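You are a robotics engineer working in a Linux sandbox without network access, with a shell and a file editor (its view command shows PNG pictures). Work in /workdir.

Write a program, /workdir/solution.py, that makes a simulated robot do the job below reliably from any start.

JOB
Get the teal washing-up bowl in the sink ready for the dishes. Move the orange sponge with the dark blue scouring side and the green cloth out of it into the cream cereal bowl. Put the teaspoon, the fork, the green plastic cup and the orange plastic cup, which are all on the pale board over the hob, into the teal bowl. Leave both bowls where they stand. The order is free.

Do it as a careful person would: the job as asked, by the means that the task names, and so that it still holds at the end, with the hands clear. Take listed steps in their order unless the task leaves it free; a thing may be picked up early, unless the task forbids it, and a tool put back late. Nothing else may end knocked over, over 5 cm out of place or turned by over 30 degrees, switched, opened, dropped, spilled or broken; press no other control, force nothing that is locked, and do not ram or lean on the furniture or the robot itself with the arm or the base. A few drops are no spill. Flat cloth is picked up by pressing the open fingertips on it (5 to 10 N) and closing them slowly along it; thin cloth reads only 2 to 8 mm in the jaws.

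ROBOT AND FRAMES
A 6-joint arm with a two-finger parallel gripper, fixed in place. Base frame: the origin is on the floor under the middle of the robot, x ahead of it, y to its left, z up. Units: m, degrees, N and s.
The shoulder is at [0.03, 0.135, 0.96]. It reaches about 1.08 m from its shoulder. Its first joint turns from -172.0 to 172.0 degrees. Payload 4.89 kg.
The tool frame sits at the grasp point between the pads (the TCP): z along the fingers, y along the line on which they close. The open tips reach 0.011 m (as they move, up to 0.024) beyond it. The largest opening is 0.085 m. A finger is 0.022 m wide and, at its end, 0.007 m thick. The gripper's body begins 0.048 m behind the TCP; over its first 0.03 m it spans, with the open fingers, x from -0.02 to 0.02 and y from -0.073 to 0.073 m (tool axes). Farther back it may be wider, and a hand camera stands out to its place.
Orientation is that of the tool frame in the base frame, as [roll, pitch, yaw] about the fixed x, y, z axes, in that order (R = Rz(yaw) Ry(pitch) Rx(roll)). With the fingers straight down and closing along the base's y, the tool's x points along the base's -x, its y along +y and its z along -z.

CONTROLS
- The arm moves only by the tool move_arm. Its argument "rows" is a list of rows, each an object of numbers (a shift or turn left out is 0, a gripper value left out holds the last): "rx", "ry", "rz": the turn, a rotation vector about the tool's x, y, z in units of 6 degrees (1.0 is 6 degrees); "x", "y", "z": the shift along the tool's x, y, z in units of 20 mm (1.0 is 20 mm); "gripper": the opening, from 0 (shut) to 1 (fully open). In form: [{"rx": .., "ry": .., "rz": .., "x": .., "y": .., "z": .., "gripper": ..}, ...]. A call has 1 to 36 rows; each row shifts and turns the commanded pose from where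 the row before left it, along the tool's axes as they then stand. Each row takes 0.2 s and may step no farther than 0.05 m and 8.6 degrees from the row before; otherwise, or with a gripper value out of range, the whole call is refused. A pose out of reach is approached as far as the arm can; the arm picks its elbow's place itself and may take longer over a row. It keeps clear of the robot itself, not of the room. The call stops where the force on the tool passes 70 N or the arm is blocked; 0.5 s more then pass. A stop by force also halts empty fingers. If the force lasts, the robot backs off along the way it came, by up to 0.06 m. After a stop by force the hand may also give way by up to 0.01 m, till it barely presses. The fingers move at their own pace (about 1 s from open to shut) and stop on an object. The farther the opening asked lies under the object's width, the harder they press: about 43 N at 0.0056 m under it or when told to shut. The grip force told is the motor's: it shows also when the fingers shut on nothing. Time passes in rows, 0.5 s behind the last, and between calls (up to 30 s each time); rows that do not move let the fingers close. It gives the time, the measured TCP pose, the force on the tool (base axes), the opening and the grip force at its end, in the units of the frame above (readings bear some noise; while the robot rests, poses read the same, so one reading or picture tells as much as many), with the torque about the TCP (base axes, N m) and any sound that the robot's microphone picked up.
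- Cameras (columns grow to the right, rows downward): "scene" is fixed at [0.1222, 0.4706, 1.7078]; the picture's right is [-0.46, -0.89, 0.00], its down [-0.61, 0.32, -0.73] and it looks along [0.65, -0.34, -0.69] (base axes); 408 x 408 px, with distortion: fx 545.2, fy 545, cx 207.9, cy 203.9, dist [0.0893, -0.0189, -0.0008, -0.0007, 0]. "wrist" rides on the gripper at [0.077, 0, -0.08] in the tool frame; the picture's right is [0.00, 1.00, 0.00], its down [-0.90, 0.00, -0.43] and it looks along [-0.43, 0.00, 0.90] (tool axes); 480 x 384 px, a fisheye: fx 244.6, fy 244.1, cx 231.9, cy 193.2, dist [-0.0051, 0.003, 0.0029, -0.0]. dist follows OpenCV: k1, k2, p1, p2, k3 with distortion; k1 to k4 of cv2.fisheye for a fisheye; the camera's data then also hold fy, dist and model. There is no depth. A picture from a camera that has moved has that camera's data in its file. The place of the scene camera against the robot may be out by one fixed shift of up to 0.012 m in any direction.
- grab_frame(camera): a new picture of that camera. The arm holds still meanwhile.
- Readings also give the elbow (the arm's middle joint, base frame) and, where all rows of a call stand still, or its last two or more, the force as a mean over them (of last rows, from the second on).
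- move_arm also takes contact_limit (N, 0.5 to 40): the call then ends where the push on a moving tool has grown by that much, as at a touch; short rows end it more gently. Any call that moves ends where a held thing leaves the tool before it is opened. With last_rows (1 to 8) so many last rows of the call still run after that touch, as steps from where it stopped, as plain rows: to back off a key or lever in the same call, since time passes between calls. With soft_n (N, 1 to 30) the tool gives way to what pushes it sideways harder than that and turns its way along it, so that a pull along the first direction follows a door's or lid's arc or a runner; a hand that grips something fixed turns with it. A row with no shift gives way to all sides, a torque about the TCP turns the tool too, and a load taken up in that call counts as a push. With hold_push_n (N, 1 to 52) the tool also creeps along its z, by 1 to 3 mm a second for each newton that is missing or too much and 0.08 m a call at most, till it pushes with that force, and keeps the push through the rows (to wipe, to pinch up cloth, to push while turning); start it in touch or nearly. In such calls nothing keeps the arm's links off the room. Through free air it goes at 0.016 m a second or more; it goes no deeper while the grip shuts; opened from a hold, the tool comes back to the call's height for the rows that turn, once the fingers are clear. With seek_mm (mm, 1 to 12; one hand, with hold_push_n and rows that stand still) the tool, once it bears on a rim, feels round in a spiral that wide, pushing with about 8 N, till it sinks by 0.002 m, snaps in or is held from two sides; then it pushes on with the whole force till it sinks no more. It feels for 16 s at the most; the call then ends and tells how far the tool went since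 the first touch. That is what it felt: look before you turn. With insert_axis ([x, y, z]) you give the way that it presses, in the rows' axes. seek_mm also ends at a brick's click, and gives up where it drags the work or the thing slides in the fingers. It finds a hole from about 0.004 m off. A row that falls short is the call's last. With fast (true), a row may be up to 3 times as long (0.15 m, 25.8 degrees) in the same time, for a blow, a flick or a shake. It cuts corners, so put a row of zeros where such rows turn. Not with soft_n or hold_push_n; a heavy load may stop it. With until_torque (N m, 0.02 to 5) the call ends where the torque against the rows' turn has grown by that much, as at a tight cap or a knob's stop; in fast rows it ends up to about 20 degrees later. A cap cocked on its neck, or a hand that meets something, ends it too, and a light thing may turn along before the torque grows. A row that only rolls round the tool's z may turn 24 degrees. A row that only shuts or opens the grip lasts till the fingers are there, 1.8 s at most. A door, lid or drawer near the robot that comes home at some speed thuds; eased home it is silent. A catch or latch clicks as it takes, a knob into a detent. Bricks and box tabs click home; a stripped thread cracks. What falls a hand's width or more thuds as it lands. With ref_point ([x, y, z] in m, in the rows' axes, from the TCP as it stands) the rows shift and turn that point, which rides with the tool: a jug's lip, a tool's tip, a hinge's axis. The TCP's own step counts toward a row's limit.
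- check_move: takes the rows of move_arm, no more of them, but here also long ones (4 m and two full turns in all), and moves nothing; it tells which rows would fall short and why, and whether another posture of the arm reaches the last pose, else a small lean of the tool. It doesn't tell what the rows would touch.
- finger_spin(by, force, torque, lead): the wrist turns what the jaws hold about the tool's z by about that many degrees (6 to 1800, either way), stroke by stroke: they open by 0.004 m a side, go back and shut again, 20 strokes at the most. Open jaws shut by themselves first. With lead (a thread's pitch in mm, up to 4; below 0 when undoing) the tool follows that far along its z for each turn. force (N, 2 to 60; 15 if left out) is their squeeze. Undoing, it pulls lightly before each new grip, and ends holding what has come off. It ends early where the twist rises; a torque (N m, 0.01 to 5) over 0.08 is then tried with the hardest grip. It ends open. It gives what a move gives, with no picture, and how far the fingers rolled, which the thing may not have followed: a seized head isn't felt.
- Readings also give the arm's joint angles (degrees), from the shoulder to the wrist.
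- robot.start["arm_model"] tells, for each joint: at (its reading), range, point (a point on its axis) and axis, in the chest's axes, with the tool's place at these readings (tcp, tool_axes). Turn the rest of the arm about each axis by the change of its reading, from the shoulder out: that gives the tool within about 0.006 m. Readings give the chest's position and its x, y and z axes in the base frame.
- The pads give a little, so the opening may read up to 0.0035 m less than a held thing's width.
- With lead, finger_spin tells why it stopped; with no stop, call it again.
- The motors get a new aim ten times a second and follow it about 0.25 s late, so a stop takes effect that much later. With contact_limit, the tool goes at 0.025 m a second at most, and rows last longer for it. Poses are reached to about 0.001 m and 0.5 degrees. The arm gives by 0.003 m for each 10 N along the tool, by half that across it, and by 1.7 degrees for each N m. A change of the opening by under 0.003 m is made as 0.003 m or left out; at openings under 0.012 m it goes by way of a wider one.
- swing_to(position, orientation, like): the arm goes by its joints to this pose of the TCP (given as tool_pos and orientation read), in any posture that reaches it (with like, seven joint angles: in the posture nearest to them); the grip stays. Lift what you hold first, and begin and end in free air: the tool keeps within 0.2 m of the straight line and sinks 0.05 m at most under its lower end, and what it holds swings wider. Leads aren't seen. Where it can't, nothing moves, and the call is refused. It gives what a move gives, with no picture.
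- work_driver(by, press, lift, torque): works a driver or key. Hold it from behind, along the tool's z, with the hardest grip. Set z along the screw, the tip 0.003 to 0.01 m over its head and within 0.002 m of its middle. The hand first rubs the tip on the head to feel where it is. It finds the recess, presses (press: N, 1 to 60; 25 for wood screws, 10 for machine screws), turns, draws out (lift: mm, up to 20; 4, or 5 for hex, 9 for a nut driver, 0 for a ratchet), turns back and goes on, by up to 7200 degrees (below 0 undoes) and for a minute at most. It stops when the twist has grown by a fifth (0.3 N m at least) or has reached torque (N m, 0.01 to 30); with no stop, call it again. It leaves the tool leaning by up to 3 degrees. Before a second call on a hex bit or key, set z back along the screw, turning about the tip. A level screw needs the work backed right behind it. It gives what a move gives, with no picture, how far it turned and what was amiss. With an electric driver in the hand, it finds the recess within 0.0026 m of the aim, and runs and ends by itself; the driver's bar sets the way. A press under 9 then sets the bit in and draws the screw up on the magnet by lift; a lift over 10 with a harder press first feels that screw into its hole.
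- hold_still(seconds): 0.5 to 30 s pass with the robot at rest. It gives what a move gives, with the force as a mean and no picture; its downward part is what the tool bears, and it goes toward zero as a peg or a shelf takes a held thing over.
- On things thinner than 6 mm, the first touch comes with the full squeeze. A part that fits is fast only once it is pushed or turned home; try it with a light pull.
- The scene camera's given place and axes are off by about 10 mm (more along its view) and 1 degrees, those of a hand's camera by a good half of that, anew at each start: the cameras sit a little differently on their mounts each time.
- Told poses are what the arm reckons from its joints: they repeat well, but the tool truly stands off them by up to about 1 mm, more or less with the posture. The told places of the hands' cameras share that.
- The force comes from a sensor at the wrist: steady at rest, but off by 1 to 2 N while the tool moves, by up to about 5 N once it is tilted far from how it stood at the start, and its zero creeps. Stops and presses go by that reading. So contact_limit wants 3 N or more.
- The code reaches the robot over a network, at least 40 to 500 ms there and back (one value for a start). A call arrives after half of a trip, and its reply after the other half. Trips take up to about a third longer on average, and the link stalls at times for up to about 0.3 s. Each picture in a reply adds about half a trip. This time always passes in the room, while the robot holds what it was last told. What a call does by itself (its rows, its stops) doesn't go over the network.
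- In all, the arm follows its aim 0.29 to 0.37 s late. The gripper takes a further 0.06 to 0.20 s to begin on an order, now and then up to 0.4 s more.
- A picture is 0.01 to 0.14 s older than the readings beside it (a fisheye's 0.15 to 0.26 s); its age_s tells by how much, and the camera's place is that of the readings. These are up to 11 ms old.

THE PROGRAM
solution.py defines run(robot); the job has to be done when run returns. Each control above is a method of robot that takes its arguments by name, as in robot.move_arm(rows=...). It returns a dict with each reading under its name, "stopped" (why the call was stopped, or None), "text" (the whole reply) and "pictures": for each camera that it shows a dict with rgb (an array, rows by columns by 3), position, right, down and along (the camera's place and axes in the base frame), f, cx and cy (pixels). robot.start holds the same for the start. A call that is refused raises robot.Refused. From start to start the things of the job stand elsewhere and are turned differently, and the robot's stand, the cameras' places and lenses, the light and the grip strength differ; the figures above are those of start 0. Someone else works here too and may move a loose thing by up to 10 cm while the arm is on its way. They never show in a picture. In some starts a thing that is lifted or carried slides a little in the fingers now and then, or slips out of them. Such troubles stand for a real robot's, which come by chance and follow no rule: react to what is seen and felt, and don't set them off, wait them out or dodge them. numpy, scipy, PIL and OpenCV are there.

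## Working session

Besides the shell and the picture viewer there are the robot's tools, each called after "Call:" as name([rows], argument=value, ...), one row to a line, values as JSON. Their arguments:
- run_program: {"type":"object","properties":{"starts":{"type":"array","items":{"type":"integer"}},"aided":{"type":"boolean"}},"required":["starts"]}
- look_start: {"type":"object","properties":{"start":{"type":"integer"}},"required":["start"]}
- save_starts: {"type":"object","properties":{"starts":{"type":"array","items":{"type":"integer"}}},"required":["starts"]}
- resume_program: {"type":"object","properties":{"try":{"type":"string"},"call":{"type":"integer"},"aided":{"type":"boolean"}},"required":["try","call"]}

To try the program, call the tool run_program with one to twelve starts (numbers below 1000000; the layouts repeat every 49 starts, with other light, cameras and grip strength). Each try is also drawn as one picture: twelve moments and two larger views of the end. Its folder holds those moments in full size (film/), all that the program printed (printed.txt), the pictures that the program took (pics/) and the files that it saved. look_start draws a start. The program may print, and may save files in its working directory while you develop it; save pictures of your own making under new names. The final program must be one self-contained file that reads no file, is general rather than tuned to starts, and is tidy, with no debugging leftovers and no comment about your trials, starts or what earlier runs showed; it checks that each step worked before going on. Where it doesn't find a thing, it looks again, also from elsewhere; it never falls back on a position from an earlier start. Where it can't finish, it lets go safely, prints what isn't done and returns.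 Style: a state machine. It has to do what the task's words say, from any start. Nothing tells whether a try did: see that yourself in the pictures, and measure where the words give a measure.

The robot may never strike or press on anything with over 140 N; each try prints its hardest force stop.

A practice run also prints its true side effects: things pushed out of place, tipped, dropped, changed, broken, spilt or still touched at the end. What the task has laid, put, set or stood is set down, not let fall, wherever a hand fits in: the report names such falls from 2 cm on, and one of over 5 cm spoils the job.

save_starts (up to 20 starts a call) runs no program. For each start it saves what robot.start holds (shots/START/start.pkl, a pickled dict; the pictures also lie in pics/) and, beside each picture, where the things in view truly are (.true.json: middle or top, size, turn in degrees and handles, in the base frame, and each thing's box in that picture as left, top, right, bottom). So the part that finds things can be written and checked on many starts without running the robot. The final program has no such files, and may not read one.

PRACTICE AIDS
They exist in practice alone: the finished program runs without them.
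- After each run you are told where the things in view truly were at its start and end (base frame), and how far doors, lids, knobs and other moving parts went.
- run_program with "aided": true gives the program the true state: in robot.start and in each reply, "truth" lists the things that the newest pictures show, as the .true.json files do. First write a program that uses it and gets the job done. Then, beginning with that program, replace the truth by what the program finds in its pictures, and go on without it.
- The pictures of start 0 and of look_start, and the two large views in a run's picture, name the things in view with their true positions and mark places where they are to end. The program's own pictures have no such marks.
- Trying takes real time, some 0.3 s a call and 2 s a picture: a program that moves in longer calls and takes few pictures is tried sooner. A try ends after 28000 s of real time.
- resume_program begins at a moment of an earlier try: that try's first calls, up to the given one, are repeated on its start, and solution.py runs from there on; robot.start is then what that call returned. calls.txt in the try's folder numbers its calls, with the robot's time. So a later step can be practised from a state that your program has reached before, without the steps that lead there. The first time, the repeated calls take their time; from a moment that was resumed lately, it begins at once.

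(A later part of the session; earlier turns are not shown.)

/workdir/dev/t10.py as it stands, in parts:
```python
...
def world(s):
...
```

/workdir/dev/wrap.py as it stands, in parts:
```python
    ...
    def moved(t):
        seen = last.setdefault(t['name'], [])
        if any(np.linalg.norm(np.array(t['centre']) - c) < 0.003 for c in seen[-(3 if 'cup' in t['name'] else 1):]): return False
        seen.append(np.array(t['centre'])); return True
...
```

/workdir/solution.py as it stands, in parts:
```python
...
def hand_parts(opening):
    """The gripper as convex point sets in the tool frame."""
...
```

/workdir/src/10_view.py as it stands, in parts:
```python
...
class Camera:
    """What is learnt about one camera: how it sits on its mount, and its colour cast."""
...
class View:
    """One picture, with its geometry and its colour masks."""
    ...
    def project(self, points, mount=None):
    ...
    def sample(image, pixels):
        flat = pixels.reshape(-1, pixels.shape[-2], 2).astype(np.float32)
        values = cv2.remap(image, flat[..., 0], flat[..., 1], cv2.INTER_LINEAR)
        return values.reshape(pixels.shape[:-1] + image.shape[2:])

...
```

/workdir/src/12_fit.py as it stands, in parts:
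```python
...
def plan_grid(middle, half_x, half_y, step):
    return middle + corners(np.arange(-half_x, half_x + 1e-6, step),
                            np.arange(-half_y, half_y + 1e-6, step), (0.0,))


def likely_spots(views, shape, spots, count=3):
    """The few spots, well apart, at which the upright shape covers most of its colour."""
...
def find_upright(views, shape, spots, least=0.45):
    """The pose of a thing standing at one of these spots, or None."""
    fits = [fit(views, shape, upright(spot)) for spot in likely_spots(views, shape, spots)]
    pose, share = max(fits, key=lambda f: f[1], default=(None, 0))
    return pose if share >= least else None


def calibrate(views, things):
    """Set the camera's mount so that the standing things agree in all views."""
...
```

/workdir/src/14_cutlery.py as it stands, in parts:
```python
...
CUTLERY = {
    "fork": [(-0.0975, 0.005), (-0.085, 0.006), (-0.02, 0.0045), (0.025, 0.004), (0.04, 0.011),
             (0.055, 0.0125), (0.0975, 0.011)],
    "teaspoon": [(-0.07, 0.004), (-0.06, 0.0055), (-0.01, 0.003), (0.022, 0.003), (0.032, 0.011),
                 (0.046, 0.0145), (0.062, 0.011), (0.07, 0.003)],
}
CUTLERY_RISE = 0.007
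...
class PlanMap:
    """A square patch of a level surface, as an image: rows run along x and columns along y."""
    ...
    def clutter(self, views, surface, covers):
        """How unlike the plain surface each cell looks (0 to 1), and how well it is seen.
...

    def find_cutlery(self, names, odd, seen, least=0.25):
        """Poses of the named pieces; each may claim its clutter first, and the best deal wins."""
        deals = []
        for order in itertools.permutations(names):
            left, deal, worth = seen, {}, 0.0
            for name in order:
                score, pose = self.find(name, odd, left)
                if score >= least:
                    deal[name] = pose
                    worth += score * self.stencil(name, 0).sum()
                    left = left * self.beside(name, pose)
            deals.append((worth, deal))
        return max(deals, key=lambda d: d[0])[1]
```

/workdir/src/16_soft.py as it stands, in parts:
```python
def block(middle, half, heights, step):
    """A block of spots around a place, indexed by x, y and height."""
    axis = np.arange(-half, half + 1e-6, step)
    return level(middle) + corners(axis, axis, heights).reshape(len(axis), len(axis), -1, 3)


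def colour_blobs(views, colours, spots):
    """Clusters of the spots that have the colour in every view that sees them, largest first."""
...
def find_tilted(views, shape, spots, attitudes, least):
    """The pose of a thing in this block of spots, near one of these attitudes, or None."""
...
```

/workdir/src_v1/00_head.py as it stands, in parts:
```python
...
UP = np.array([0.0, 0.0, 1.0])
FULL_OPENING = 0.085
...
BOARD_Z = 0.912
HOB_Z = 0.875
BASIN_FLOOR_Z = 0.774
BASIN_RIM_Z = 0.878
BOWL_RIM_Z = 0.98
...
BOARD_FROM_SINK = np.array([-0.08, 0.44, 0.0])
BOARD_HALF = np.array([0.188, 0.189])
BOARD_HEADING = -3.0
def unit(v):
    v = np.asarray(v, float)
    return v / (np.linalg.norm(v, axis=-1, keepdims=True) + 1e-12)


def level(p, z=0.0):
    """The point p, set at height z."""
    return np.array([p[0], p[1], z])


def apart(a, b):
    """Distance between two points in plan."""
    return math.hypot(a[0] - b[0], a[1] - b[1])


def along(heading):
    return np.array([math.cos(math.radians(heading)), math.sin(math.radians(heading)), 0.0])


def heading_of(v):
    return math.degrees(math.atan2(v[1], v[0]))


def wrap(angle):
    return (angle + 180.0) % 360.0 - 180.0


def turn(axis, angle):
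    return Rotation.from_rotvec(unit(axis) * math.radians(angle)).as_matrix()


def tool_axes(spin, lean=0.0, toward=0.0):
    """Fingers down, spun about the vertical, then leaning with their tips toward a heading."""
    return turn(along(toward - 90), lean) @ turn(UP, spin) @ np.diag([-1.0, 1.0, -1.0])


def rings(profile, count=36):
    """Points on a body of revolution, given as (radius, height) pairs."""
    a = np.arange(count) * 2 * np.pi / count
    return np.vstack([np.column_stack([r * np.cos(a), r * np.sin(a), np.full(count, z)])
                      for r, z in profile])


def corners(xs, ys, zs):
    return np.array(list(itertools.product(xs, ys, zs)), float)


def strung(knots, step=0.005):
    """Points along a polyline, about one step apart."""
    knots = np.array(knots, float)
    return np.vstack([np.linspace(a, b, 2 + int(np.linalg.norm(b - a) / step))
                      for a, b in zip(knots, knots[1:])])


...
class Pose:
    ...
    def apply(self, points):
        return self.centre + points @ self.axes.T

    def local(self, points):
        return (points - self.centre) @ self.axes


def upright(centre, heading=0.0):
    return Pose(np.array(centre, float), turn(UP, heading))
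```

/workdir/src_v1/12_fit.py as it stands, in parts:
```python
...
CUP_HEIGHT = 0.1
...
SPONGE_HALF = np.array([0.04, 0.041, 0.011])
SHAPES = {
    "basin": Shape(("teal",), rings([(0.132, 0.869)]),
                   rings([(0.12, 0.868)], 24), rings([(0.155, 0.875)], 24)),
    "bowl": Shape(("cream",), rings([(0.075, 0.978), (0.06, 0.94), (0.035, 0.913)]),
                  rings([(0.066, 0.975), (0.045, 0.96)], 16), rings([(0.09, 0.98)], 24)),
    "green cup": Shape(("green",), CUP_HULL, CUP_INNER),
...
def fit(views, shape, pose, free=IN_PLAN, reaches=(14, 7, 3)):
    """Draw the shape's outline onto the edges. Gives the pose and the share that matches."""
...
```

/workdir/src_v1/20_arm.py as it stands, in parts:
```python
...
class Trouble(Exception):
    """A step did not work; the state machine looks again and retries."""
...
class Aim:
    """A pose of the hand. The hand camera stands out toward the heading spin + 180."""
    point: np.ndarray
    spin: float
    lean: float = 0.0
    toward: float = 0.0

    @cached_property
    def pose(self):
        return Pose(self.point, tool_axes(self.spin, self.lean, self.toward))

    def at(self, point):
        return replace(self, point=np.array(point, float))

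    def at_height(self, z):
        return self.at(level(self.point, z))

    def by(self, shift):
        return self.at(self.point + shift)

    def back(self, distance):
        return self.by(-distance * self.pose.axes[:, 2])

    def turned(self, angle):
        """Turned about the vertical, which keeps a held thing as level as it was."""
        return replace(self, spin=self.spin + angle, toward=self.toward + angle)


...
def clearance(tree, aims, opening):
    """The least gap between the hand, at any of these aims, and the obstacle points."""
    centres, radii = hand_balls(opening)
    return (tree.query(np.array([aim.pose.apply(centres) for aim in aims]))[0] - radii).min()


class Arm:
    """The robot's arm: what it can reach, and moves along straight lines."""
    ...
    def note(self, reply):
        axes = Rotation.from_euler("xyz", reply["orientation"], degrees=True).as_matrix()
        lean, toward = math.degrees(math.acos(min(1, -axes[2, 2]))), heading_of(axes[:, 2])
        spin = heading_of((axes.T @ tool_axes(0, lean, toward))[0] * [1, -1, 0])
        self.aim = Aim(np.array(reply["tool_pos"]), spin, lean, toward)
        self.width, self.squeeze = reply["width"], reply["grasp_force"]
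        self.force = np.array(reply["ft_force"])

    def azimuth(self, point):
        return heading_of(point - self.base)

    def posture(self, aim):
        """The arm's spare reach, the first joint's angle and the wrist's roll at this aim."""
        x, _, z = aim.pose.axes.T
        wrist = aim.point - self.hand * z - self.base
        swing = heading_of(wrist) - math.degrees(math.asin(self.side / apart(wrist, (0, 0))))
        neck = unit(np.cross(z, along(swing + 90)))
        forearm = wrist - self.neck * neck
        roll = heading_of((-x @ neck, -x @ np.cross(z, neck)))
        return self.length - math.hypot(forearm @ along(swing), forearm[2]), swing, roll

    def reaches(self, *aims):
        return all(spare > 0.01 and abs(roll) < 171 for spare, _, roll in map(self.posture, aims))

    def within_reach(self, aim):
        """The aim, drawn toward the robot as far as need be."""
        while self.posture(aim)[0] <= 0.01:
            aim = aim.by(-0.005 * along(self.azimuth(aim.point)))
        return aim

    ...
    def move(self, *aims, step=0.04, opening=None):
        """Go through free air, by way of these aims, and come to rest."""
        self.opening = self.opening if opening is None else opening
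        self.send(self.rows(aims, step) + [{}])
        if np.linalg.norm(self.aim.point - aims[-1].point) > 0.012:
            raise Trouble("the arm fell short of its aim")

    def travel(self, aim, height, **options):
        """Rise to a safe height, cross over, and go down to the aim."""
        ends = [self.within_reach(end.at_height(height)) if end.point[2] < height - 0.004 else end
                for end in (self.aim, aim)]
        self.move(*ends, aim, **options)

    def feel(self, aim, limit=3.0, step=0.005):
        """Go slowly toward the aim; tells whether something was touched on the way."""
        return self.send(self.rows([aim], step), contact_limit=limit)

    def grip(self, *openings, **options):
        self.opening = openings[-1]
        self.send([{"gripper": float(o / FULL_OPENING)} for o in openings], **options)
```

```bash
cd /workdir && python3 - <<'E'
def sub(f,a,b,n=1):
    s=open(f).read(); assert a in s,(f,a); open(f,'w').write(s.replace(a,b,n))
sub('src/20_arm.py','''    @cached_property
    def pose(self):
        return Pose(self.point, tool_axes(self.spin, self.lean, self.toward))
''','''    @classmethod
    def of(cls, point, axes):
        lean, toward = math.degrees(math.acos(min(1, -axes[2, 2]))), heading_of(axes[:, 2])
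        spin = heading_of((axes.T @ tool_axes(0, lean, toward))[0] * [1, -1, 0])
        return cls(np.array(point, float), spin, lean, toward)

    @cached_property
    def pose(self):
        return Pose(self.point, tool_axes(self.spin, self.lean, self.toward))
''')
sub('src/20_arm.py','''        lean, toward = math.degrees(math.acos(min(1, -axes[2, 2]))), heading_of(axes[:, 2])
        spin = heading_of((axes.T @ tool_axes(0, lean, toward))[0] * [1, -1, 0])
        self.aim = Aim(np.array(reply["tool_pos"]), spin, lean, toward)
        self.width, self.squeeze = reply["width"], reply["grasp_force"]
        self.force = np.array(reply["ft_force"])
''','''        self.aim = Aim.of(reply["tool_pos"], axes)
        self.width, self.squeeze = reply["width"], reply["grasp_force"]

    @property
    def gripping(self):
        return self.width > 0.001 and self.squeeze > 2
''')
E
cat > src/30_kitchen.py <<'E'
# ----------------------------------------------------------------------------- kitchen

CUPS = ("orange cup", "green cup")
BASIN_WALL = [(0.075, BASIN_FLOOR_Z), (0.083, 0.785), (0.1, 0.834), (0.113, 0.87),
              (0.12, BASIN_RIM_Z), (0.137, 0.876)]
BOWL_WALL = [(0.035, 0.92), (0.058, 0.94), (0.075, BOWL_RIM_Z)]

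# Points on the things (own frames) and on the furniture (from the sink) to keep the hand off.
SKINS = {
    "basin": rings(strung(BASIN_WALL), 120),
    "bowl": rings(strung(BOWL_WALL), 72),
    **dict.fromkeys(CUPS, rings(strung(CUP_WALL + [(0, CUP_HEIGHT / 2)]), 36)),
    **{name: strung([(x, side * y, 0) for side in (1, -1) for x, y in half[::side]])
       for name, half in CUTLERY.items()},
    "sponge": corners(*[np.linspace(-h, h, 9) for h in SPONGE_HALF]),
}
SPOUT = strung([(0.092, -0.055, 0.99), (0.1, -0.055, 1.025), (0.15, -0.056, 1.04),
                (0.2, -0.057, 1.01), (0.207, -0.057, 0.87)])
FURNITURE = np.vstack([
    (SPOUT[:, None] + 0.012 * np.vstack([np.eye(3), -np.eye(3)])).reshape(-1, 3),
    corners((0.159, 0.18), np.arange(0.24, 0.63, 0.01), np.arange(0.9, 1.055, 0.01)),
    corners((0.234,), np.arange(-0.33, 0.66, 0.015), np.arange(0.9, 1.2, 0.015)),
    corners(np.arange(-0.5, 0.24, 0.02), (-0.325,), np.arange(0.86, 1.5, 0.02)),
])

CRUISE_Z = 1.08


class Kitchen:
    """The robot's picture of the place, and the looks that keep it up to date."""

    def __init__(self, robot):
        self.robot, self.arm, self.camera = robot, Arm(robot), Camera()
        self.sink = None
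        self.poses = {}
        self.carried = None

    @property
    def board(self):
        return upright(level(self.sink + BOARD_FROM_SINK, BOARD_Z), BOARD_HEADING)

    @property
    def basin(self):
        return self.poses["basin"].centre

    @property
    def bowl(self):
        return self.poses["bowl"].centre

    @property
    def way_in(self):
        """A point over the washing-up bowl that is clear of the tap."""
        return level(self.basin + [-0.03, 0, 0], 1.0)

    def on_board(self, points, inset=0.0):
        return (abs(self.board.local(points)[..., :2]) < BOARD_HALF - inset).all(-1)

    def in_basin(self, points):
        return apart(points, self.basin) < 0.115

    def ground(self, points):
        """The height of whatever a thing would rest on at these points."""
        z = np.where(self.on_board(points), BOARD_Z, HOB_Z)
        for middle, wall in ((self.basin, BASIN_WALL), (self.bowl, BOWL_WALL)):
            r = apart(points, middle)
            z = np.where(r < wall[-1][0], np.interp(r, *zip(*wall)), z)
        return z

    def obstacles(self, *without):
        return cKDTree(np.vstack([FURNITURE + self.sink] + [
            pose.apply(SKINS[name]) for name, pose in self.poses.items() if name not in without]))

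    def withdraw(self):
        """Draw the hand back along its fingers, and up into free air."""
        arm = self.arm
        if arm.aim.point[2] < CRUISE_Z - 0.01:
            path = [arm.aim.back(0.05)]
            if self.in_basin(arm.aim.point):
                path += [path[0].at_height(max(path[0].point[2], 0.96)), arm.aim.at(self.way_in)]
            arm.move(*path, arm.within_reach(path[-1].at_height(CRUISE_Z + 0.04)), step=0.02)

    def snap(self):
        picture = self.robot.grab_frame(camera="wrist")["pictures"]["wrist"]
        view = View(picture, self.camera, self.arm.aim.pose, self.arm.width,
                    self.carried.colours if self.carried else ())
        self.notice_moves(view)
        return view

    def notice_moves(self, view):
        """Keep track of what stands on the board, in case somebody has moved it."""
        for name in ("bowl",) + CUPS:
            old = self.poses.get(name)
            if old and self.on_board(old.centre) and old.axes[2, 2] > 0.9:
                new = find_upright([view], SHAPES[name], plan_grid(old.centre, 0.12, 0.12, 0.01), 0.7)
                if new and apart(new.centre, old.centre) > 0.02:
                    self.poses[name] = new

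    def overhead(self, point, z):
        """An aim at height z from which the camera looks straight down on the point."""
        toward = self.arm.azimuth(point) + 8
        aim = Aim(level(point, z) - 0.036 * along(toward), toward - 180, 25, toward)
        return self.arm.within_reach(aim)

    def look_from(self, aim):
        self.arm.travel(self.arm.within_reach(aim), CRUISE_Z, opening=FULL_OPENING)
        return self.snap()

    def look_over(self, point, z):
        return self.look_from(self.overhead(point, z))

    def look_around(self):
        """Wide views of the counter, one by one: without moving, then from several places."""
        yield self.snap()
        yield View(self.robot.grab_frame(camera="scene")["pictures"]["scene"], Camera())
        for y in (0.0, -0.2, 0.2):
            yield self.look_over(np.array([0.6, y, 0.0]), 1.24)

    def look_at_basin(self):
        view = self.look_over(self.basin + [-0.03, 0.01, 0], CRUISE_Z)
        self.follow("basin", [view])
        return view

    def look_at_bowl(self):
        views = [self.look_over(self.bowl + shift, 1.12) for shift in ([0, -0.06, 0], [-0.02, 0.05, 0])]
        self.follow("bowl", views)
        return views

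    def look_at_board(self):
        return [self.look_over(self.board.centre + shift, 1.14)
                for shift in ([0, -0.13, 0], [0.02, 0.06, 0], [-0.12, 0.03, 0])]

    def follow(self, name, views):
        """Find a bowl again, at or near its last place; if it is hidden, that place stands."""
        spots = plan_grid(self.poses[name].centre, 0.12, 0.12, 0.01)
        self.poses[name] = find_upright(views, SHAPES[name], spots) or self.poses[name]

    def balance_colours(self, view):
        """Take the board to be a neutral grey."""
        spots = self.board.apply(plan_grid(np.array([-0.03, 0.05, 0]), 0.13, 0.11, 0.015))
        pixels = view.project(spots)
        rgb = view.sample(view.rgb, pixels)[view.sample(view.clear, pixels) > 0.99] + 1e-3
        self.camera.gain = self.camera.gain / np.median(rgb / rgb.mean(1, keepdims=True), 0)

    def cutlery_on_board(self, views, names):
        plan = PlanMap(self.board.centre + UP * CUTLERY_RISE, 0.21)
        covers = [pose.apply(SHAPES[name].hull) for name, pose in self.poses.items()
                  if name in ("bowl",) + CUPS]
        odd, seen = plan.clutter(views, self.on_board(plan.points, 0.006), covers)
        return plan.find_cutlery(names, odd, seen, 0.25)


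E
cat > src/40_things.py <<'E'
# ------------------------------------------------------------------------------ things

def best_of(options, what):
    """The option of highest merit among (merit, option) pairs."""
    if not options:
        raise Trouble(f"no room for the hand to {what}")
    return max(options, key=lambda option: option[0])[1]


def roominess(gap):
    """Merit of a clearance: the first millimetres count most."""
    return 20 * (1 - math.exp(-gap / 0.008))


class Thing:
    """One thing to be moved. The state machine calls find, grasp, lift, place and arrived in turn.

    find tells whether the thing lies somewhere to be picked up; arrived, whether it is in its bowl.
    """

    colours = ()
    GRIP_WIDTHS = (0.0, FULL_OPENING)
    CARRY_Z = 1.125

    def __init__(self, name, kitchen):
        self.name, self.kitchen, self.arm = name, kitchen, kitchen.arm
        self.grip_aim = self.grip_pose = None

    @property
    def pose(self):
        return self.kitchen.poses[self.name]

    def remember(self, pose):
        """Note the thing's pose, or that it is unknown; tells whether it is known."""
        self.kitchen.poses.pop(self.name, None)
        if pose:
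            self.kitchen.poses[self.name] = pose
        return pose is not None

    def check_hold(self):
        low, high = self.GRIP_WIDTHS
        if not (self.arm.gripping and low < self.arm.width < high):
            raise Trouble(f"the {self.name} is not in the hand")

    def take_in_hand(self):
        """Note how the thing was gripped; from now on it moves with the hand."""
        self.check_hold()
        self.grip_aim, self.grip_pose = self.arm.aim, self.kitchen.poses.pop(self.name, None)
        self.kitchen.carried = self

    def aim_with(self, centre, angle):
        """The aim that has the held thing's middle at this point, turned by this angle."""
        reach = self.grip_aim.point - self.grip_pose.centre
        return self.grip_aim.turned(angle).at(centre + turn(UP, angle) @ reach)

    def plan_straddle(self, spots, heading, opening, sides):
        """An aim whose fingers close across this heading on one of the spots (point, cost).

        The hand leans where reach or room call for it, with the camera on its upper side.
        """
        tree, options = self.kitchen.obstacles(self.name), []
        for (point, cost), pitch, side, flip in itertools.product(
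                spots, (0, 12, -12, 24, -24, 34, -34), sides, (0, 180)):
            axes = turn(along(heading), side) @ tool_axes(heading + flip, pitch, heading)
            aim = Aim.of(point, axes)
            if axes[2, 0] > -0.1 and self.arm.reaches(aim, aim.back(0.08)):
                path = [aim.back(distance) for distance in (0.013, 0.05, 0.09)]
                gap = clearance(tree, path, opening)
                if gap > 0:
                    options.append((roominess(gap) - cost - abs(pitch) / 6 - abs(side) / 3, aim))
        return best_of(options, f"take the {self.name}")

    def carry(self, home, plan, hover):
        """Carry the thing to a bowl and look for that bowl anew. Gives the aim to put it down at.

        plan gives that aim for the bowl's place, and hover the aim to look from.
        """
        kitchen, arm = self.kitchen, self.arm
        for _ in range(3):
            before = kitchen.poses[home].centre
            aim = plan(before)
            arm.travel(arm.within_reach(hover(aim)), self.CARRY_Z, step=0.03)
            self.check_hold()
            kitchen.follow(home, [kitchen.snap()])
            if apart(before, kitchen.poses[home].centre) < 0.015:
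                return aim.by(kitchen.poses[home].centre - before)
        raise Trouble(f"the bowl for the {self.name} is not found in one place")

    def release(self, opening):
        self.arm.grip(opening)
        self.kitchen.carried = None

    def put_back(self):
        """Set the thing down where it was taken from."""
        self.arm.travel(self.arm.within_reach(self.grip_aim.by(UP * 0.06)), self.CARRY_Z)
        self.arm.feel(self.grip_aim.by(UP * -0.01))
        self.release(min(self.arm.width + 0.025, FULL_OPENING))


class Cloth(Thing):
    colours = ("lime",)
    GRIP_WIDTHS = (0.001, 0.04)
    CARRY_Z = 1.18
    OPENING = 0.06

    def __init__(self, name, kitchen):
        super().__init__(name, kitchen)
        self.spot = None

    def patches(self, views, middle, half):
        """Patches of cloth around this place, as points a little over what they lie on."""
        spots = block(middle, half, (0.0,), 0.005)
        spots[..., 2] = self.kitchen.ground(spots) + 0.015
        return colour_blobs(views, self.colours, spots)

    def in_bowl(self, patch):
        return (apart(patch, self.kitchen.bowl) < 0.09).mean() > 0.8

    def seek(self, views, middle, half):
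        """Choose a spot to pinch: near the cloth's middle, but not over a bowl's wall."""
        patch = next(iter(self.patches(views, middle, half)), ())
        if len(patch) < 120 or self.in_bowl(patch):
            return False
        spots = patch[(abs(apart(patch, self.kitchen.basin) - 0.11) > 0.055)
                      & (abs(apart(patch, self.kitchen.bowl) - 0.06) > 0.04)]
        if not len(spots):
            raise Trouble("the cloth hangs where it cannot be pressed")
        self.spot = spots[apart(spots, patch.mean(0)).argmin()]
        return True

    def find(self):
        kitchen = self.kitchen
        return (self.seek([kitchen.look_at_basin()], kitchen.basin, 0.2)
                or self.seek(kitchen.look_at_board(), kitchen.board.centre, 0.3))

    def plan_grasp(self):
        point = self.spot + UP * 0.015
        tree, out, options = self.kitchen.obstacles(), self.arm.azimuth(point), []
        for facing, lean in itertools.product((20, -35, 45, -60, 90, 150, -150), (8, 16)):
            aim = Aim(point, out + facing - 180, lean, out)
            path = [aim.by(UP * rise) for rise in (0, 0.05, 0.1, 0.15)]
            if self.arm.reaches(*path):
                gap = clearance(tree, path, self.OPENING)
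                options.append((roominess(gap) - abs(facing - 20) / 15 - lean / 4, aim))
        return best_of(options, "take the cloth")

    def grasp(self):
        """Press the open fingertips on the cloth and close them slowly along it."""
        arm, aim = self.arm, self.plan_grasp()
        arm.travel(aim.by([-0.03, 0, 0.2]), CRUISE_Z, opening=self.OPENING)
        arm.move(aim.by(UP * 0.06))
        if not arm.feel(aim.by(UP * -0.035), 4):
            raise Trouble("the fingers met nothing where the cloth lay")
        arm.grip(*[self.OPENING] * 3, hold_push_n=7)
        arm.grip(*np.linspace(self.OPENING - 0.005, 0, 12), hold_push_n=7)
        arm.grip(0, 0)

    def lift(self):
        aim = self.grip_aim
        self.arm.move(aim.by(UP * 0.1), aim.by([-0.04, 0, 0.2]), step=0.02)

    def place(self):
        """Lower the cloth with a twist, so that it coils up inside the bowl."""
        arm, spin = self.arm, self.arm.azimuth(self.kitchen.bowl) - 160
        aim = self.carry("bowl", lambda bowl: Aim(level(bowl, 1.05), spin),
                         lambda aim: aim.by(0.09 * along(spin)).at_height(self.CARRY_Z))
        above = Aim(level(aim.point, self.CARRY_Z - 0.02), spin, 10, spin + 160)
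        arm.move(arm.within_reach(above), step=0.02)
        low = aim.turned(60).at_height(BOWL_RIM_Z + 0.005)
        arm.move(aim, low, step=0.008)
        arm.feel(low.at_height(0.945), 6)
        self.release(0.026)
        arm.move(low.at_height(1.07), step=0.02)

    def arrived(self):
        patches = self.patches(self.kitchen.look_at_bowl()[:1], self.kitchen.bowl, 0.14)
        return bool(patches) and self.in_bowl(np.vstack(patches))


class Sponge(Thing):
    colours = SHAPES["sponge"].colours
    GRIP_WIDTHS = (0.004, FULL_OPENING)
    ATTITUDES = [turn(UP, heading) @ turn([1, 0, 0], tilt)
                 for tilt, span in ((0, 90), (30, 360), (55, 360), (75, 360), (90, 180))
                 for heading in range(0, span, 15)]

    def seek(self, views, middle, half, floor):
        spots = block(middle, half, np.arange(floor, floor + 0.12, 0.008), 0.008)
        pose = find_tilted(views, SHAPES["sponge"], spots, self.ATTITUDES, 0.55)
        cup = self.kitchen.poses.get("orange cup")
        return self.remember(None if pose and cup and apart(pose.centre, cup.centre) < 0.035 else pose)

    def look_in_basin(self):
        kitchen = self.kitchen
        views = [kitchen.look_from(Aim(kitchen.way_in + shift, spin, 10, 0))
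                 for shift, spin in (([-0.01, 0, 0], 75), ([0, -0.01, 0], 15))]
        return self.seek(views, kitchen.basin, 0.11, BASIN_FLOOR_Z)

    def in_bowl(self):
        return apart(self.pose.centre, self.kitchen.bowl) < 0.04

    def find(self):
        kitchen = self.kitchen
        return self.look_in_basin() or (
            self.seek(kitchen.look_at_board(), kitchen.board.centre, 0.3, 0.9) and not self.in_bowl())

    def stance(self):
        """The middle of the top edge, the heading it leans toward, and by how much."""
        normal = self.pose.axes[:, 2] * math.copysign(1, self.pose.axes[2, 2])
        top = self.pose.centre + SPONGE_HALF[1] * unit(UP - normal * normal[2])
        return top, heading_of(-normal), math.degrees(math.asin(normal[2]))

    def plan_edge(self, point, heading, opening):
        """An aim at this point whose fingers close along the heading."""
        tree, options = self.kitchen.obstacles("sponge"), []
        for spin, lean, flip in itertools.product((90, -90), (0, 8, 16, 24), (0, 180)):
            aim = Aim(point, heading + spin, lean, heading + spin + flip)
            if self.arm.reaches(aim, aim.back(0.1)):
                gap = clearance(tree, [aim, aim.back(0.05), aim.back(0.1)], opening)
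                options.append((roominess(gap) - abs(lean - 8) / 3 - abs(wrap(aim.spin)) / 60, aim))
        return best_of(options, "take the sponge")

    def approach(self, aim, opening):
        self.arm.move(aim.at(self.kitchen.way_in), aim.back(0.08), aim.by(UP * 0.025), opening=opening)

    def stand_up(self, top, heading, tilt):
        """Draw the top edge off the wall, so that a finger fits behind it."""
        arm, aim = self.arm, self.plan_edge(top + UP * 0.021 + 0.002 * along(heading), heading, 0.0)
        self.approach(aim, 0.0)
        arm.feel(aim.by(UP * -0.003))
        pull = 2 * SPONGE_HALF[1] * math.sin(math.radians(tilt)) + 0.004
        arm.move(arm.aim.by(-pull * along(heading)), step=0.005)
        arm.move(arm.aim.by(UP * 0.02), step=0.004)
        arm.move(arm.aim.back(0.08))

    def grasp(self):
        for _ in range(3):
            top, heading, tilt = self.stance()
            if tilt > 40:
                raise Trouble("the sponge lies flat")
            if self.kitchen.ground(top + 0.033 * along(heading)) < top[2] - 0.02 or tilt < 6:
                break
            self.stand_up(top, heading, tilt)
            if not self.look_in_basin():
                raise Trouble("the sponge is no longer in sight")
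        aim = self.plan_edge(top - UP * 0.003, heading, 0.05)
        self.approach(aim.by(UP * 0.01), 0.05)
        self.arm.feel(aim, 4)
        self.arm.grip(0.025)
        self.arm.grip(0.01)

    def lift(self):
        self.arm.move(self.grip_aim.by(UP * 0.03), self.grip_aim.at(self.kitchen.way_in), step=0.02)

    def plan_lay(self, bowl):
        """An aim that brings the sponge in sideways, its middle over the bowl's."""
        tree, options = self.kitchen.obstacles("bowl"), []
        for toward, spin in itertools.product(range(-90, 136, 15), (-90, 90)):
            aim = Aim(level(bowl, 0.99) - self.SHORT * along(toward), toward + spin, 48, toward)
            path = [aim, aim.back(0.06), aim.by(UP * 0.1)]
            if self.arm.reaches(*path):
                options.append((roominess(clearance(tree, path, 0.036) - 0.015)
                                - abs(toward - 90) / 30 - abs(wrap(aim.spin)) / 30, aim))
        return best_of(options, "lay the sponge down")

    SHORT = 0.018

    def place(self):
        arm = self.arm
        aim = self.carry("bowl", self.plan_lay, lambda aim: aim.by(UP * 0.12))
        arm.move(aim.by(UP * 0.05), step=0.02)
        arm.feel(aim.by(UP * -0.008), 4)
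        self.kitchen.carried = None
        upper = aim.pose.axes[:, 1] * np.sign(aim.pose.axes[2, 1])
        arm.move(arm.aim.by(0.012 * upper), step=0.003, opening=0.036)
        arm.move(arm.aim.back(0.05), step=0.01)
        self.press()

    def press(self):
        """Push the sponge down into the bowl."""
        arm, bowl = self.arm, self.kitchen.bowl
        aim = Aim(level(bowl, 1.06), arm.azimuth(bowl) + 80)
        arm.travel(aim, 1.07, opening=0.033)
        arm.move(aim.at_height(1.035))
        arm.feel(aim.at_height(0.97), 10)
        arm.move(aim.at_height(CRUISE_Z), step=0.02)

    def arrived(self):
        views = self.kitchen.look_at_bowl()
        return self.seek(views, self.kitchen.bowl, 0.12, 0.93) and self.in_bowl()


class Cutlery(Thing):
    GRIP_WIDTHS = (0.002, 0.02)
    OPENING = 0.024
    # How high over the washing-up bowl's floor each piece rests; the fork spans wall to wall.
    RESTS_AT = {"teaspoon": 0.007, "fork": 0.04}

    def others(self, in_basin):
        """The poses of the other pieces, in the washing-up bowl or out of it."""
        return {name: pose for name, pose in self.kitchen.poses.items() if name in CUTLERY
                and name != self.name and self.kitchen.in_basin(pose.centre) == in_basin}

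    def seek(self, views):
        found = self.kitchen.cutlery_on_board(views, [self.name, *self.others(in_basin=False)])
        return self.remember(found.get(self.name))

    def find(self):
        return self.name in self.kitchen.poses or self.seek(self.kitchen.look_at_board())

    def plan_grasp(self):
        """An aim at the arch of the handle, where the fingers get farthest under it."""
        spots = [(self.pose.apply(np.array([offset, 0, 0.002])), 150 * abs(offset - 0.005))
                 for offset in (0.005, 0.015, -0.015, -0.035)]
        return self.plan_straddle(spots, heading_of(self.pose.axes[:, 0]), self.OPENING,
                                  (0, 8, -8, 15, -15))

    def grasp(self):
        arm = self.arm
        for _ in range(4):
            before = self.pose
            if not self.seek([self.kitchen.look_from(self.plan_grasp().back(0.1).at_height(1.04))]):
                raise Trouble(f"the {self.name} is no longer where it was")
            if apart(before.centre, self.pose.centre) < 0.025:
                break
        aim = self.plan_grasp()
        arm.travel(aim.back(0.085), arm.aim.point[2], opening=self.OPENING)
        arm.move(aim.back(0.04))
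        if not arm.feel(aim.back(0.006)):
            raise Trouble(f"the fingers did not reach the board beside the {self.name}")
        sideways = abs(aim.pose.axes[2, 1])
        arm.move(arm.aim.by(UP * (0.002 - sideways * self.OPENING / 2)), step=0.003)
        arm.grip(0.0)

    def lift(self):
        self.arm.move(self.grip_aim.by(UP * 0.02), self.grip_aim.back(0.08), step=0.015)

    def plan_lay(self, basin):
        """An aim that lays the piece across the middle of the bowl, leaving both sides for the cups."""
        line = next((heading_of(pose.axes[:, 0]) for pose in self.others(in_basin=True).values()), 100)
        centre = level(basin, BASIN_FLOOR_Z + self.RESTS_AT[self.name])
        tree, options = self.kitchen.obstacles(*CUTLERY), []
        for heading in range(-180, 180, 5):
            aim = self.aim_with(centre, heading - heading_of(self.grip_pose.axes[:, 0]))
            path = [aim.by(UP * rise) for rise in (0, 0.04, 0.08, 0.12)]
            if self.arm.reaches(*path):
                askew = abs(wrap(2 * (heading - line))) / 2
                merit = roominess(clearance(tree, path, self.OPENING) + 0.008) - askew / 2
                options.append((merit - 2 * (wrap(aim.spin) > 0), aim))
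        return best_of(options, f"lay the {self.name} down")

    def place(self):
        arm = self.arm
        aim = self.carry("basin", self.plan_lay, lambda aim: aim.by([-0.03, 0, 0]).at_height(1.02))
        arm.move(aim.by(UP * 0.1), aim.by(UP * 0.04), step=0.025)
        arm.feel(aim.at_height(BASIN_FLOOR_Z + 0.018))
        self.check_hold()
        self.release(self.OPENING)
        arm.move(aim.by(UP * 0.1), aim.at(self.kitchen.way_in), step=0.025)

    def arrived(self):
        kitchen = self.kitchen
        view = kitchen.look_at_basin()
        plan = PlanMap(level(kitchen.basin, BASIN_FLOOR_Z + self.RESTS_AT[self.name]), 0.125)
        steel, seen = plan.steel(view, apart(plan.points, kitchen.basin) < 0.12)
        return self.remember(plan.find_cutlery([self.name], steel, seen, 0.25).get(self.name))


class Cup(Thing):
    GRIP_WIDTHS = (0.055, 0.08)
    GRIP_POINT = np.array([0, 0, 0.028])
    LYING = [turn(UP, heading) @ turn([0, 1, 0], 84) for heading in range(0, 360, 20)]

    @property
    def colours(self):
        return SHAPES[self.name].colours

    @property
    def standing(self):
        return self.pose.axes[2, 2] > 0.7

    def seek(self, views, middle, half, floor):
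        """Look for the cup standing on this floor, and failing that, lying on it."""
        shape = SHAPES[self.name]
        spots = plan_grid(level(middle, floor + CUP_HEIGHT / 2), half, half, 0.01)
        lying = block(middle, half, (floor + 0.032,), 0.006)
        return self.remember(find_upright(views, shape, spots, 0.55)
                             or find_tilted(views, shape, lying, self.LYING, 0.55))

    def find(self):
        kitchen = self.kitchen
        return (self.name in kitchen.poses
                or self.seek(kitchen.look_at_board(), kitchen.board.centre, 0.22, BOARD_Z))

    @staticmethod
    def hover(aim):
        return aim.back(0.06).by(UP * 0.02)

    def plan_grasp(self):
        """An aim at the cup just under its rim."""
        point = self.pose.apply(self.GRIP_POINT)
        if not self.standing:
            return self.plan_straddle([(level(point, BOARD_Z + 0.033), 0)],
                                      heading_of(self.pose.axes[:, 2]), FULL_OPENING, (0, 12, -12))
        tree, out, options = self.kitchen.obstacles(self.name), self.arm.azimuth(point), []
        for side, lean in itertools.product((8, 20, 35, 55, 75, -30, -50, -70), range(20, 51, 5)):
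            aim = Aim(point, out + side - 180, lean, out + side)
            path = [aim, aim.back(0.04), self.hover(aim), aim.by([-0.02, 0, 0.04])]
            if self.arm.reaches(*path):
                gap = clearance(tree, path, FULL_OPENING)
                options.append((roominess(gap) - abs(lean - 25) / 3 - abs(side) / 20, aim))
        return best_of(options, f"take the {self.name}")

    def grasp(self):
        arm = self.arm
        for _ in range(4):
            before = self.pose
            view = self.kitchen.look_from(self.hover(self.plan_grasp()).at_height(1.065))
            if not self.seek([view], before.centre, 0.12, BOARD_Z):
                raise Trouble(f"the {self.name} is no longer where it was")
            if apart(before.centre, self.pose.centre) < 0.008:
                break
        aim = self.plan_grasp()
        arm.move(aim.back(0.06), step=0.02)
        if arm.feel(aim, 4):
            raise Trouble(f"the fingers touched something on their way to the {self.name}")
        arm.grip(0.07)
        arm.grip(0.066)

    def lift(self):
        self.arm.move(self.grip_aim.by(UP * 0.01), self.grip_aim.by([-0.02, 0, 0.04]), step=0.015)

    def plan_stand(self, basin):
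        """An aim that sets the cup on the bowl's floor, clear of what is there; far side first."""
        kitchen, options = self.kitchen, []
        tree, contents = kitchen.obstacles(), kitchen.obstacles("basin")
        radii, heights = np.linspace(*CUP_WALL, 11).T
        for side in range(-172, 180, 20):
            angle = self.arm.azimuth(basin) + side - self.grip_aim.spin + 180
            axes = turn(UP, angle) @ self.grip_pose.axes
            hull, spine = SHAPES[self.name].hull @ axes.T, np.outer(heights, axes[:, 2])
            for heading, radius in itertools.product(range(0, 360, 15), (0.042, 0.049)):
                centre = level(basin) + radius * along(heading)
                centre[2] = (kitchen.ground(centre + hull) - hull[:, 2]).max()
                room = (contents.query(centre + spine)[0] - radii).min()
                aim = self.aim_with(centre, angle)
                path = [aim, aim.by(UP * 0.05), aim.by(UP * 0.11), aim.back(0.05)]
                if room > -0.02 and self.arm.reaches(aim, path[2]):
                    merit = 2 * roominess(room) + roominess(clearance(tree, path, FULL_OPENING) + 0.008)
                    options.append((merit + 6 * along(heading)[0] - abs(side) / 20 - 500 * centre[2], aim))
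        return best_of(options, f"set the {self.name} down")

    def place(self):
        arm = self.arm
        aim = self.carry("basin", self.plan_stand,
                         lambda aim: aim.at(self.kitchen.way_in + [-0.03, 0.01, 0.05]))
        arm.move(aim.by(UP * 0.11), aim.by(UP * 0.05), step=0.02)
        arm.feel(aim.by(UP * -0.015))
        self.check_hold()
        self.release(FULL_OPENING)
        arm.move(arm.aim.back(0.05), arm.aim.back(0.06).by(UP * 0.07), step=0.015)

    def arrived(self):
        view = self.kitchen.look_at_basin()
        return self.seek([view], self.kitchen.basin, 0.08, BASIN_FLOOR_Z)


E
cat > src/50_job.py <<'E'
# ----------------------------------------------------------------------- state machine

class State(Enum):
    LOCATE = auto()
    SURVEY = auto()
    CHOOSE = auto()
    FIND = auto()
    GRASP = auto()
    LIFT = auto()
    PLACE = auto()
    VERIFY = auto()
    RECOVER = auto()
    LET_GO = auto()
    REVIEW = auto()
    PARK = auto()
    DONE = auto()


class Job:
    """Each state is a method that does its step and names the next state, or raises Trouble."""

    MOST_TRIES = 6
    AFTER_TROUBLE = {State.RECOVER: State.LET_GO, State.LET_GO: State.PARK, State.PARK: State.DONE}

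    def __init__(self, robot):
        self.robot, self.kitchen = robot, Kitchen(robot)
        self.arm = self.kitchen.arm
        self.things = [kind(name, self.kitchen) for kind, name in (
            (Cloth, "cloth"), (Sponge, "sponge"), (Cutlery, "teaspoon"), (Cutlery, "fork"),
            (Cup, "green cup"), (Cup, "orange cup"))]
        self.thing = None
        self.done, self.tries = set(), Counter()

    def run(self):
        state = State.LOCATE
        while state is not State.DONE:
            try:
                state = getattr(self, state.name.lower())()
            except (Trouble, self.robot.Refused) as trouble:
                print(f"{state.name}: {trouble}")
                state = self.AFTER_TROUBLE.get(state, State.RECOVER)
        left = [thing.name for thing in self.things if thing not in self.done]
        print(f"Not done, not seen in its bowl: {', '.join(left)}." if left else "The job is done.")

    def another_try(self, step, most=MOST_TRIES):
        self.tries[step] += 1
        return self.tries[step] <= most

    def locate(self):
        """Find the washing-up bowl roughly; it tells where the sink and the hob are."""
        if not self.another_try(State.LOCATE, 3):
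            return State.DONE
        self.kitchen.poses = {}
        spots = plan_grid(np.array([0.8, 0.0, 0.0]), 0.35, 0.6, 0.015)
        for view in self.kitchen.look_around():
            basin = find_upright([view], SHAPES["basin"], spots, 0.4)
            if basin:
                self.kitchen.sink = basin.centre
                return State.SURVEY
        raise Trouble("the teal bowl is not in sight")

    def survey(self):
        """Look from several sides, calibrate the hand camera, and note what stands where."""
        kitchen, arm = self.kitchen, self.arm
        board, rise = kitchen.board.centre, 0.025 * (self.tries[State.LOCATE] - 1)
        first = arm.within_reach(Aim(kitchen.sink + [-0.14, 0.31, 1.16 + rise], 0))
        arm.move(arm.aim.at([arm.aim.point[0], first.point[1], 1.22]), opening=FULL_OPENING)
        kitchen.balance_colours(kitchen.look_from(first))
        views = [kitchen.snap(), kitchen.look_from(first.by([0, -0.09, 0]).turned(-85)),
                 kitchen.look_over(board + [0.02, 0.04, 0], 1.14 + rise),
                 kitchen.look_over(board + [0, -0.16, 0], 1.14 + rise),
                 kitchen.look_over(kitchen.sink + [-0.03, 0.01, 0], CRUISE_Z + rise)]
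        middles = {"basin": kitchen.sink, "bowl": level(board),
                   **dict.fromkeys(CUPS, board + UP * CUP_HEIGHT / 2)}
        poses = {name: upright(spot) for name, middle in middles.items() for spot in
                 likely_spots(views, SHAPES[name], plan_grid(middle, 0.21, 0.21, 0.01), 1)}
        if poses:
            calibrate(views, poses)
        poses = {name: pose for name, pose in poses.items() if fit(views, SHAPES[name], pose)[1] > 0.3}
        if not {"basin", "bowl"} <= set(poses):
            raise Trouble("the two bowls are not both in sight")
        kitchen.poses, kitchen.sink = poses, poses["basin"].centre
        poses.update(kitchen.cutlery_on_board(views[:4], list(CUTLERY)))
        return State.CHOOSE

    def choose(self):
        for thing in self.things:
            if thing not in self.done and self.another_try(thing):
                self.thing = thing
                return State.FIND
        return State.REVIEW

    def find(self):
        """A thing that is nowhere to be picked up may have landed in its bowl already."""
        print(f"Moving the {self.thing.name}.")
        return State.GRASP if self.thing.find() else State.VERIFY

    def grasp(self):
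        self.thing.grasp()
        self.thing.take_in_hand()
        return State.LIFT

    def lift(self):
        self.thing.lift()
        self.thing.check_hold()
        return State.PLACE

    def place(self):
        self.thing.place()
        return State.VERIFY

    def verify(self):
        if not self.thing.arrived():
            raise Trouble(f"the {self.thing.name} is not seen in its bowl")
        self.done.add(self.thing)
        return State.CHOOSE

    def recover(self):
        """Get clear; then go on with a thing that is still in the hand, or look for it anew."""
        kitchen, arm = self.kitchen, self.arm
        if self.thing is None:
            return State.LOCATE
        if kitchen.carried and arm.gripping:
            kitchen.withdraw()
            return State.PLACE if self.another_try(self.thing) else State.LET_GO
        if arm.gripping:
            arm.grip(min(arm.width + 0.02, FULL_OPENING))
        kitchen.carried = None
        if self.thing not in self.done:
            self.thing.remember(None)
        kitchen.withdraw()
        return State.CHOOSE

    def let_go(self):
        """Give up on the thing in the hand, without dropping it."""
        if self.kitchen.carried and self.arm.gripping:
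            self.thing.put_back()
        self.kitchen.carried = None
        self.kitchen.withdraw()
        return State.CHOOSE

    def review(self):
        """Look whether everything is in its bowl; what is not gets a second round."""
        if not self.another_try(State.REVIEW, 2):
            return State.PARK
        self.done = {thing for thing in self.things if thing.arrived()}
        if len(self.done) == len(self.things) or self.tries[State.REVIEW] > 1:
            return State.PARK
        for thing in self.things:
            self.tries[thing] = self.MOST_TRIES // 2
        return State.CHOOSE

    def park(self):
        self.arm.travel(self.kitchen.overhead(self.kitchen.sink + [-0.25, 0.2, 0], 1.22), CRUISE_Z)
        return State.DONE


def run(robot):
    Job(robot).run()
E
python3 - <<'E'
def sub(f,a,b,n=1):
    s=open(f).read(); assert a in s,(f,a); open(f,'w').write(s.replace(a,b,n))
sub('src/00_head.py','''    """Distance between two points in plan."""
    return math.hypot(a[0] - b[0], a[1] - b[1])''','''    """Distance in plan between points."""
    return np.hypot(a[..., 0] - b[..., 0], a[..., 1] - b[..., 1])''')
sub('src/20_arm.py','apart(wrist, (0, 0))','math.hypot(*wrist[:2])')
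sub('src/14_cutlery.py','odd, seen, least=0.25)','odd, seen, least)')
E
```

```text
(no output)
```

```bash
cd /workdir && python3 - <<'E'
def sub(f,a,b,n=1):
    s=open(f).read(); assert a in s,(f,a); open(f,'w').write(s.replace(a,b,n))
sub('src/40_things.py','''        if not arm.feel(aim.back(0.006)):
            raise''','''        touched = arm.feel(aim.back(0.006))
        tips = arm.aim.pose.apply(np.vstack(hand_parts(self.OPENING)))[:, 2].min()
        if not touched or tips > BOARD_Z + 0.006:
            raise''')
sub('src/40_things.py','back(0.1).at_height(1.04)','back(0.1).at_height(1.05)')
sub('src/50_job.py','for thing in self.things if thing.arrived()}','for thing in self.things if thing in self.done and thing.arrived()}')
E
cat > dev/wrap.py <<'E'


# ---- development wrapper
import pickle, time, traceback, os, builtins
NAMES = {'scouring sponge': 'sponge', 'cereal bowl': 'bowl', 'microfibre cloth': 'cloth', 'teaspoon': 'spoon', 'washing-up bowl': 'basin', 'fork': 'fork', 'plastic cup': 'cup'}
def instrument(robot):
    log = open('log.txt', 'w'); n = [0]; calls = [0]; last = {}; box = {}
    def say(*a):
        builtins.print(*a, file=log); log.flush()
    globals()['say'] = say
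    globals()['print'] = lambda *a: (say('#', *a), builtins.print(str(a[0])[:70]) if isinstance(a[0], str) and (a[0].split(':')[0].isupper() or a[0].startswith(('Not done', 'The job'))) else None)
    def moved(t):
        seen = last.setdefault(t['name'], [])
        if any(np.linalg.norm(np.array(t['centre']) - c) < 0.004 for c in (seen if 'cup' in t['name'] else seen[-1:])): return False
        seen.append(np.array(t['centre'])); return True
    class Proxy:
        def __getattr__(self, name):
            f = getattr(robot, name)
            if name in ('start', 'Refused'): return f
            def call(**kw):
                r = f(**kw); calls[0] += 1; job = box['job']; k = job.kitchen
                if name != 'grab_frame':
                    say(calls[0], name, len(kw.get('rows', [])), {k: v for k, v in kw.items() if k != 'rows'}, 't', r['t'], r['tool_pos'], 'F', r['ft_force'], 'w', r['width'], r['grasp_force'], (r['stopped'] or '')[:70], [l for l in r['text'].split('\n') if 'sound' in l.lower() or 'heard' in l.lower()] or '')
                else:
                    n[0] += 1; cam = kw['camera']; d = dict(r['pictures'][cam])
                    d.update(tp=k.arm.aim.point, tR=k.arm.aim.pose.axes, width=k.arm.width, truth=r.get('truth'), mount=k.camera.mount, gain=k.camera.gain, held=k.carried.colours if k.carried else (), sink=k.sink, poses={n: (p.centre, p.axes) for n, p in k.poses.items()})
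                    pickle.dump(d, open(f'f{n[0]:02d}_{cam}.pkl', 'wb')); box['truth'] = r.get('truth')
                    say(calls[0], 'picture', n[0], cam, *[f"| {NAMES[t['name']]} {t['centre']} {t.get('yaw', '')} {t.get('tilt', '')}" for t in (r.get('truth') or []) if t['name'] in NAMES and moved(t)])
                return r
            return call
    job = box['job'] = Job(Proxy()); job.box = box
    old = Thing.take_in_hand
    def take(self):
        a = self.arm.aim; p = self.kitchen.poses.get(self.name)
        say('# grip', self.name, a.point.round(4), round(a.spin), round(a.lean), round(a.toward), 'pose', p and (p.centre.round(4), round(heading_of(p.axes[:, 0])))); old(self)
    Thing.take_in_hand = take
    return job
def experiment(job): job.run()
def run(robot):
    job = instrument(robot); say('# cwd', os.getcwd())
    try: experiment(job)
    except Exception: builtins.print(traceback.format_exc()[-900:]); say(traceback.format_exc())
E
cat > dev/build.sh <<'E'
#!/bin/bash
# build.sh [final | extra.py]
cd /workdir; if [ "$1" = final ]; then cat src/*.py > solution.py; else cat src/*.py dev/wrap.py $1 > solution.py; fi; python3 -c "import ast;ast.parse(open('/workdir/solution.py').read())"; wc -l solution.py
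E
cat > dev/t16.py <<'E'
exec(open('/workdir/dev/t10.py').read().split("if __name__")[0])
# dry planning on all layouts
for s in range(49):
    k=world(s); o=[]; t0=time.time()
    try:
      for cls,n in ((Cutlery,'teaspoon'),(Cutlery,'fork'),(Cup,'green cup'),(Cup,'orange cup')):
        th=cls(n,k); a=th.plan_grasp(); op=.024 if cls is Cutlery else .085
        g=clearance(k.obstacles(n),[a.back(.013 if cls is Cutlery else 0),a.back(.05)],op)
        th.grip_aim=a.back(.016) if cls is Cutlery else a; th.grip_pose=k.poses.pop(n); t1=time.time()
        b=th.plan_lay(k.basin) if cls is Cutlery else th.plan_stand(k.basin); dt=time.time()-t1
        M=b.pose.axes@th.grip_aim.pose.axes.T; P=Pose(b.point+M@(th.grip_pose.centre-th.grip_aim.point),M@th.grip_pose.axes)
        g2=clearance(k.obstacles(*CUTLERY),[b,b.by(UP*.05),b.by(UP*.1)],op); k.poses[n]=P
        o.append(f"{n[:3]} l{a.lean:2.0f} s{np.degrees(np.arcsin(abs(a.pose.axes[2,1]))):2.0f} g{min(99,1000*g):2.0f}/{1000*g2:2.0f} "+(f"h{heading_of(P.axes[:,0])%180:3.0f}" if cls is Cutlery else f"{((P.centre-k.basin)[:2]*1000).round()}"))
      sp=Sponge('sponge',k); k2=world(s); sp=Sponge('sponge',k2); a=sp.plan_lay(k2.bowl); o.append(f"sp {a.toward} {1000*clearance(k2.obstacles('bowl'),[a,a.back(.06)],.036):.0f}")
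    except Trouble as e: o.append(str(e))
    if s in (0,1,2,3,6,10,13,14,17,22,30,32,40,44) or len(o)<5 or 'room' in o[-1]: print(s,*o,f'{dt:.1f}s',sep=' | ')
E
time python3 dev/t16.py
```

```text
0 | tea l 0 s 0 g31/19 h100 | for l 0 s 0 g31/41 h100 | gre l25 s 0 g47/17 [47. 13.] | ora l25 s 0 g42/13 [-49.   0.] | sp 90 83 | 0.6s
1 | tea l 0 s 0 g23/27 h100 | for l 0 s 0 g82/41 h100 | gre l25 s 0 g99/17 [47. 13.] | ora l25 s 0 g28/13 [-49.   0.] | sp 90 73 | 0.5s
2 | tea l 0 s 0 g16/27 h100 | for l 0 s 0 g86/41 h100 | gre l25 s 0 g60/19 [47. 13.] | ora l25 s 0 g64/14 [-49.   0.] | sp 90 105 | 0.5s
3 | tea l12 s 0 g23/28 h100 | for l 0 s 0 g77/45 h100 | gre l25 s 0 g85/23 [49.  0.] | ora l25 s 0 g67/14 [-49.   0.] | sp 90 140 | 0.5s
6 | tea l 8 s 8 g21/17 h100 | for l 0 s 0 g99/41 h100 | gre l25 s 0 g56/21 [49.  0.] | ora l25 s 0 g47/12 [-49.   0.] | sp 90 89 | 0.4s
10 | tea l24 s 0 g21/20 h100 | for l 0 s 0 g99/45 h100 | gre l25 s 0 g79/22 [49.  0.] | ora l25 s 0 g56/14 [-47. -13.] | sp 90 103 | 0.6s
13 | tea l 0 s 0 g76/19 h100 | for l 0 s 0 g50/37 h100 | gre l25 s 0 g27/22 [49.  0.] | ora l25 s 0 g71/14 [-47. -13.] | sp 90 124 | 0.6s
14 | tea l24 s 0 g26/20 h100 | for l 0 s 0 g33/41 h100 | gre l25 s 0 g99/19 [47. 13.] | ora l25 s 0 g57/14 [-49.   0.] | sp 90 138 | 0.5s
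17 | tea l 0 s 0 g60/19 h100 | for l12 s 0 g80/36 h100 | gre l30 s 0 g36/19 [47. 13.] | ora l25 s 0 g66/14 [-49.   0.] | sp 90 126 | 0.5s
22 | tea l 0 s 0 g74/19 h100 | for l34 s 0 g12/ 9 h100 | gre l25 s 0 g90/17 [47. 13.] | ora l25 s 0 g60/13 [-49.   0.] | sp 90 106 | 0.5s
30 | tea l 0 s 0 g48/19 h100 | for l 0 s 0 g57/37 h100 | gre l25 s 0 g46/23 [49.  0.] | ora l25 s 0 g76/14 [-49.   0.] | sp 90 135 | 0.5s
32 | tea l 8 s 8 g21/17 h100 | for l12 s 0 g22/36 h100 | gre l25 s 0 g70/21 [49.  0.] | ora l25 s 0 g69/12 [-49.   0.] | sp 90 113 | 0.6s
40 | tea l 8 s 8 g24/25 h100 | for l 0 s 0 g99/45 h100 | gre l25 s 0 g32/23 [49.  0.] | ora l25 s 0 g65/14 [-49.   0.] | sp 90 121 | 0.5s
44 | tea l 0 s 0 g42/19 h100 | for l 0 s 0 g77/45 h100 | gre l30 s 0 g87/24 [49.  0.] | ora l25 s 0 g68/13 [-49.   0.] | sp 90 131 | 0.4s
real	1m43.687s
user	1m38.516s
sys	0m0.363s
```

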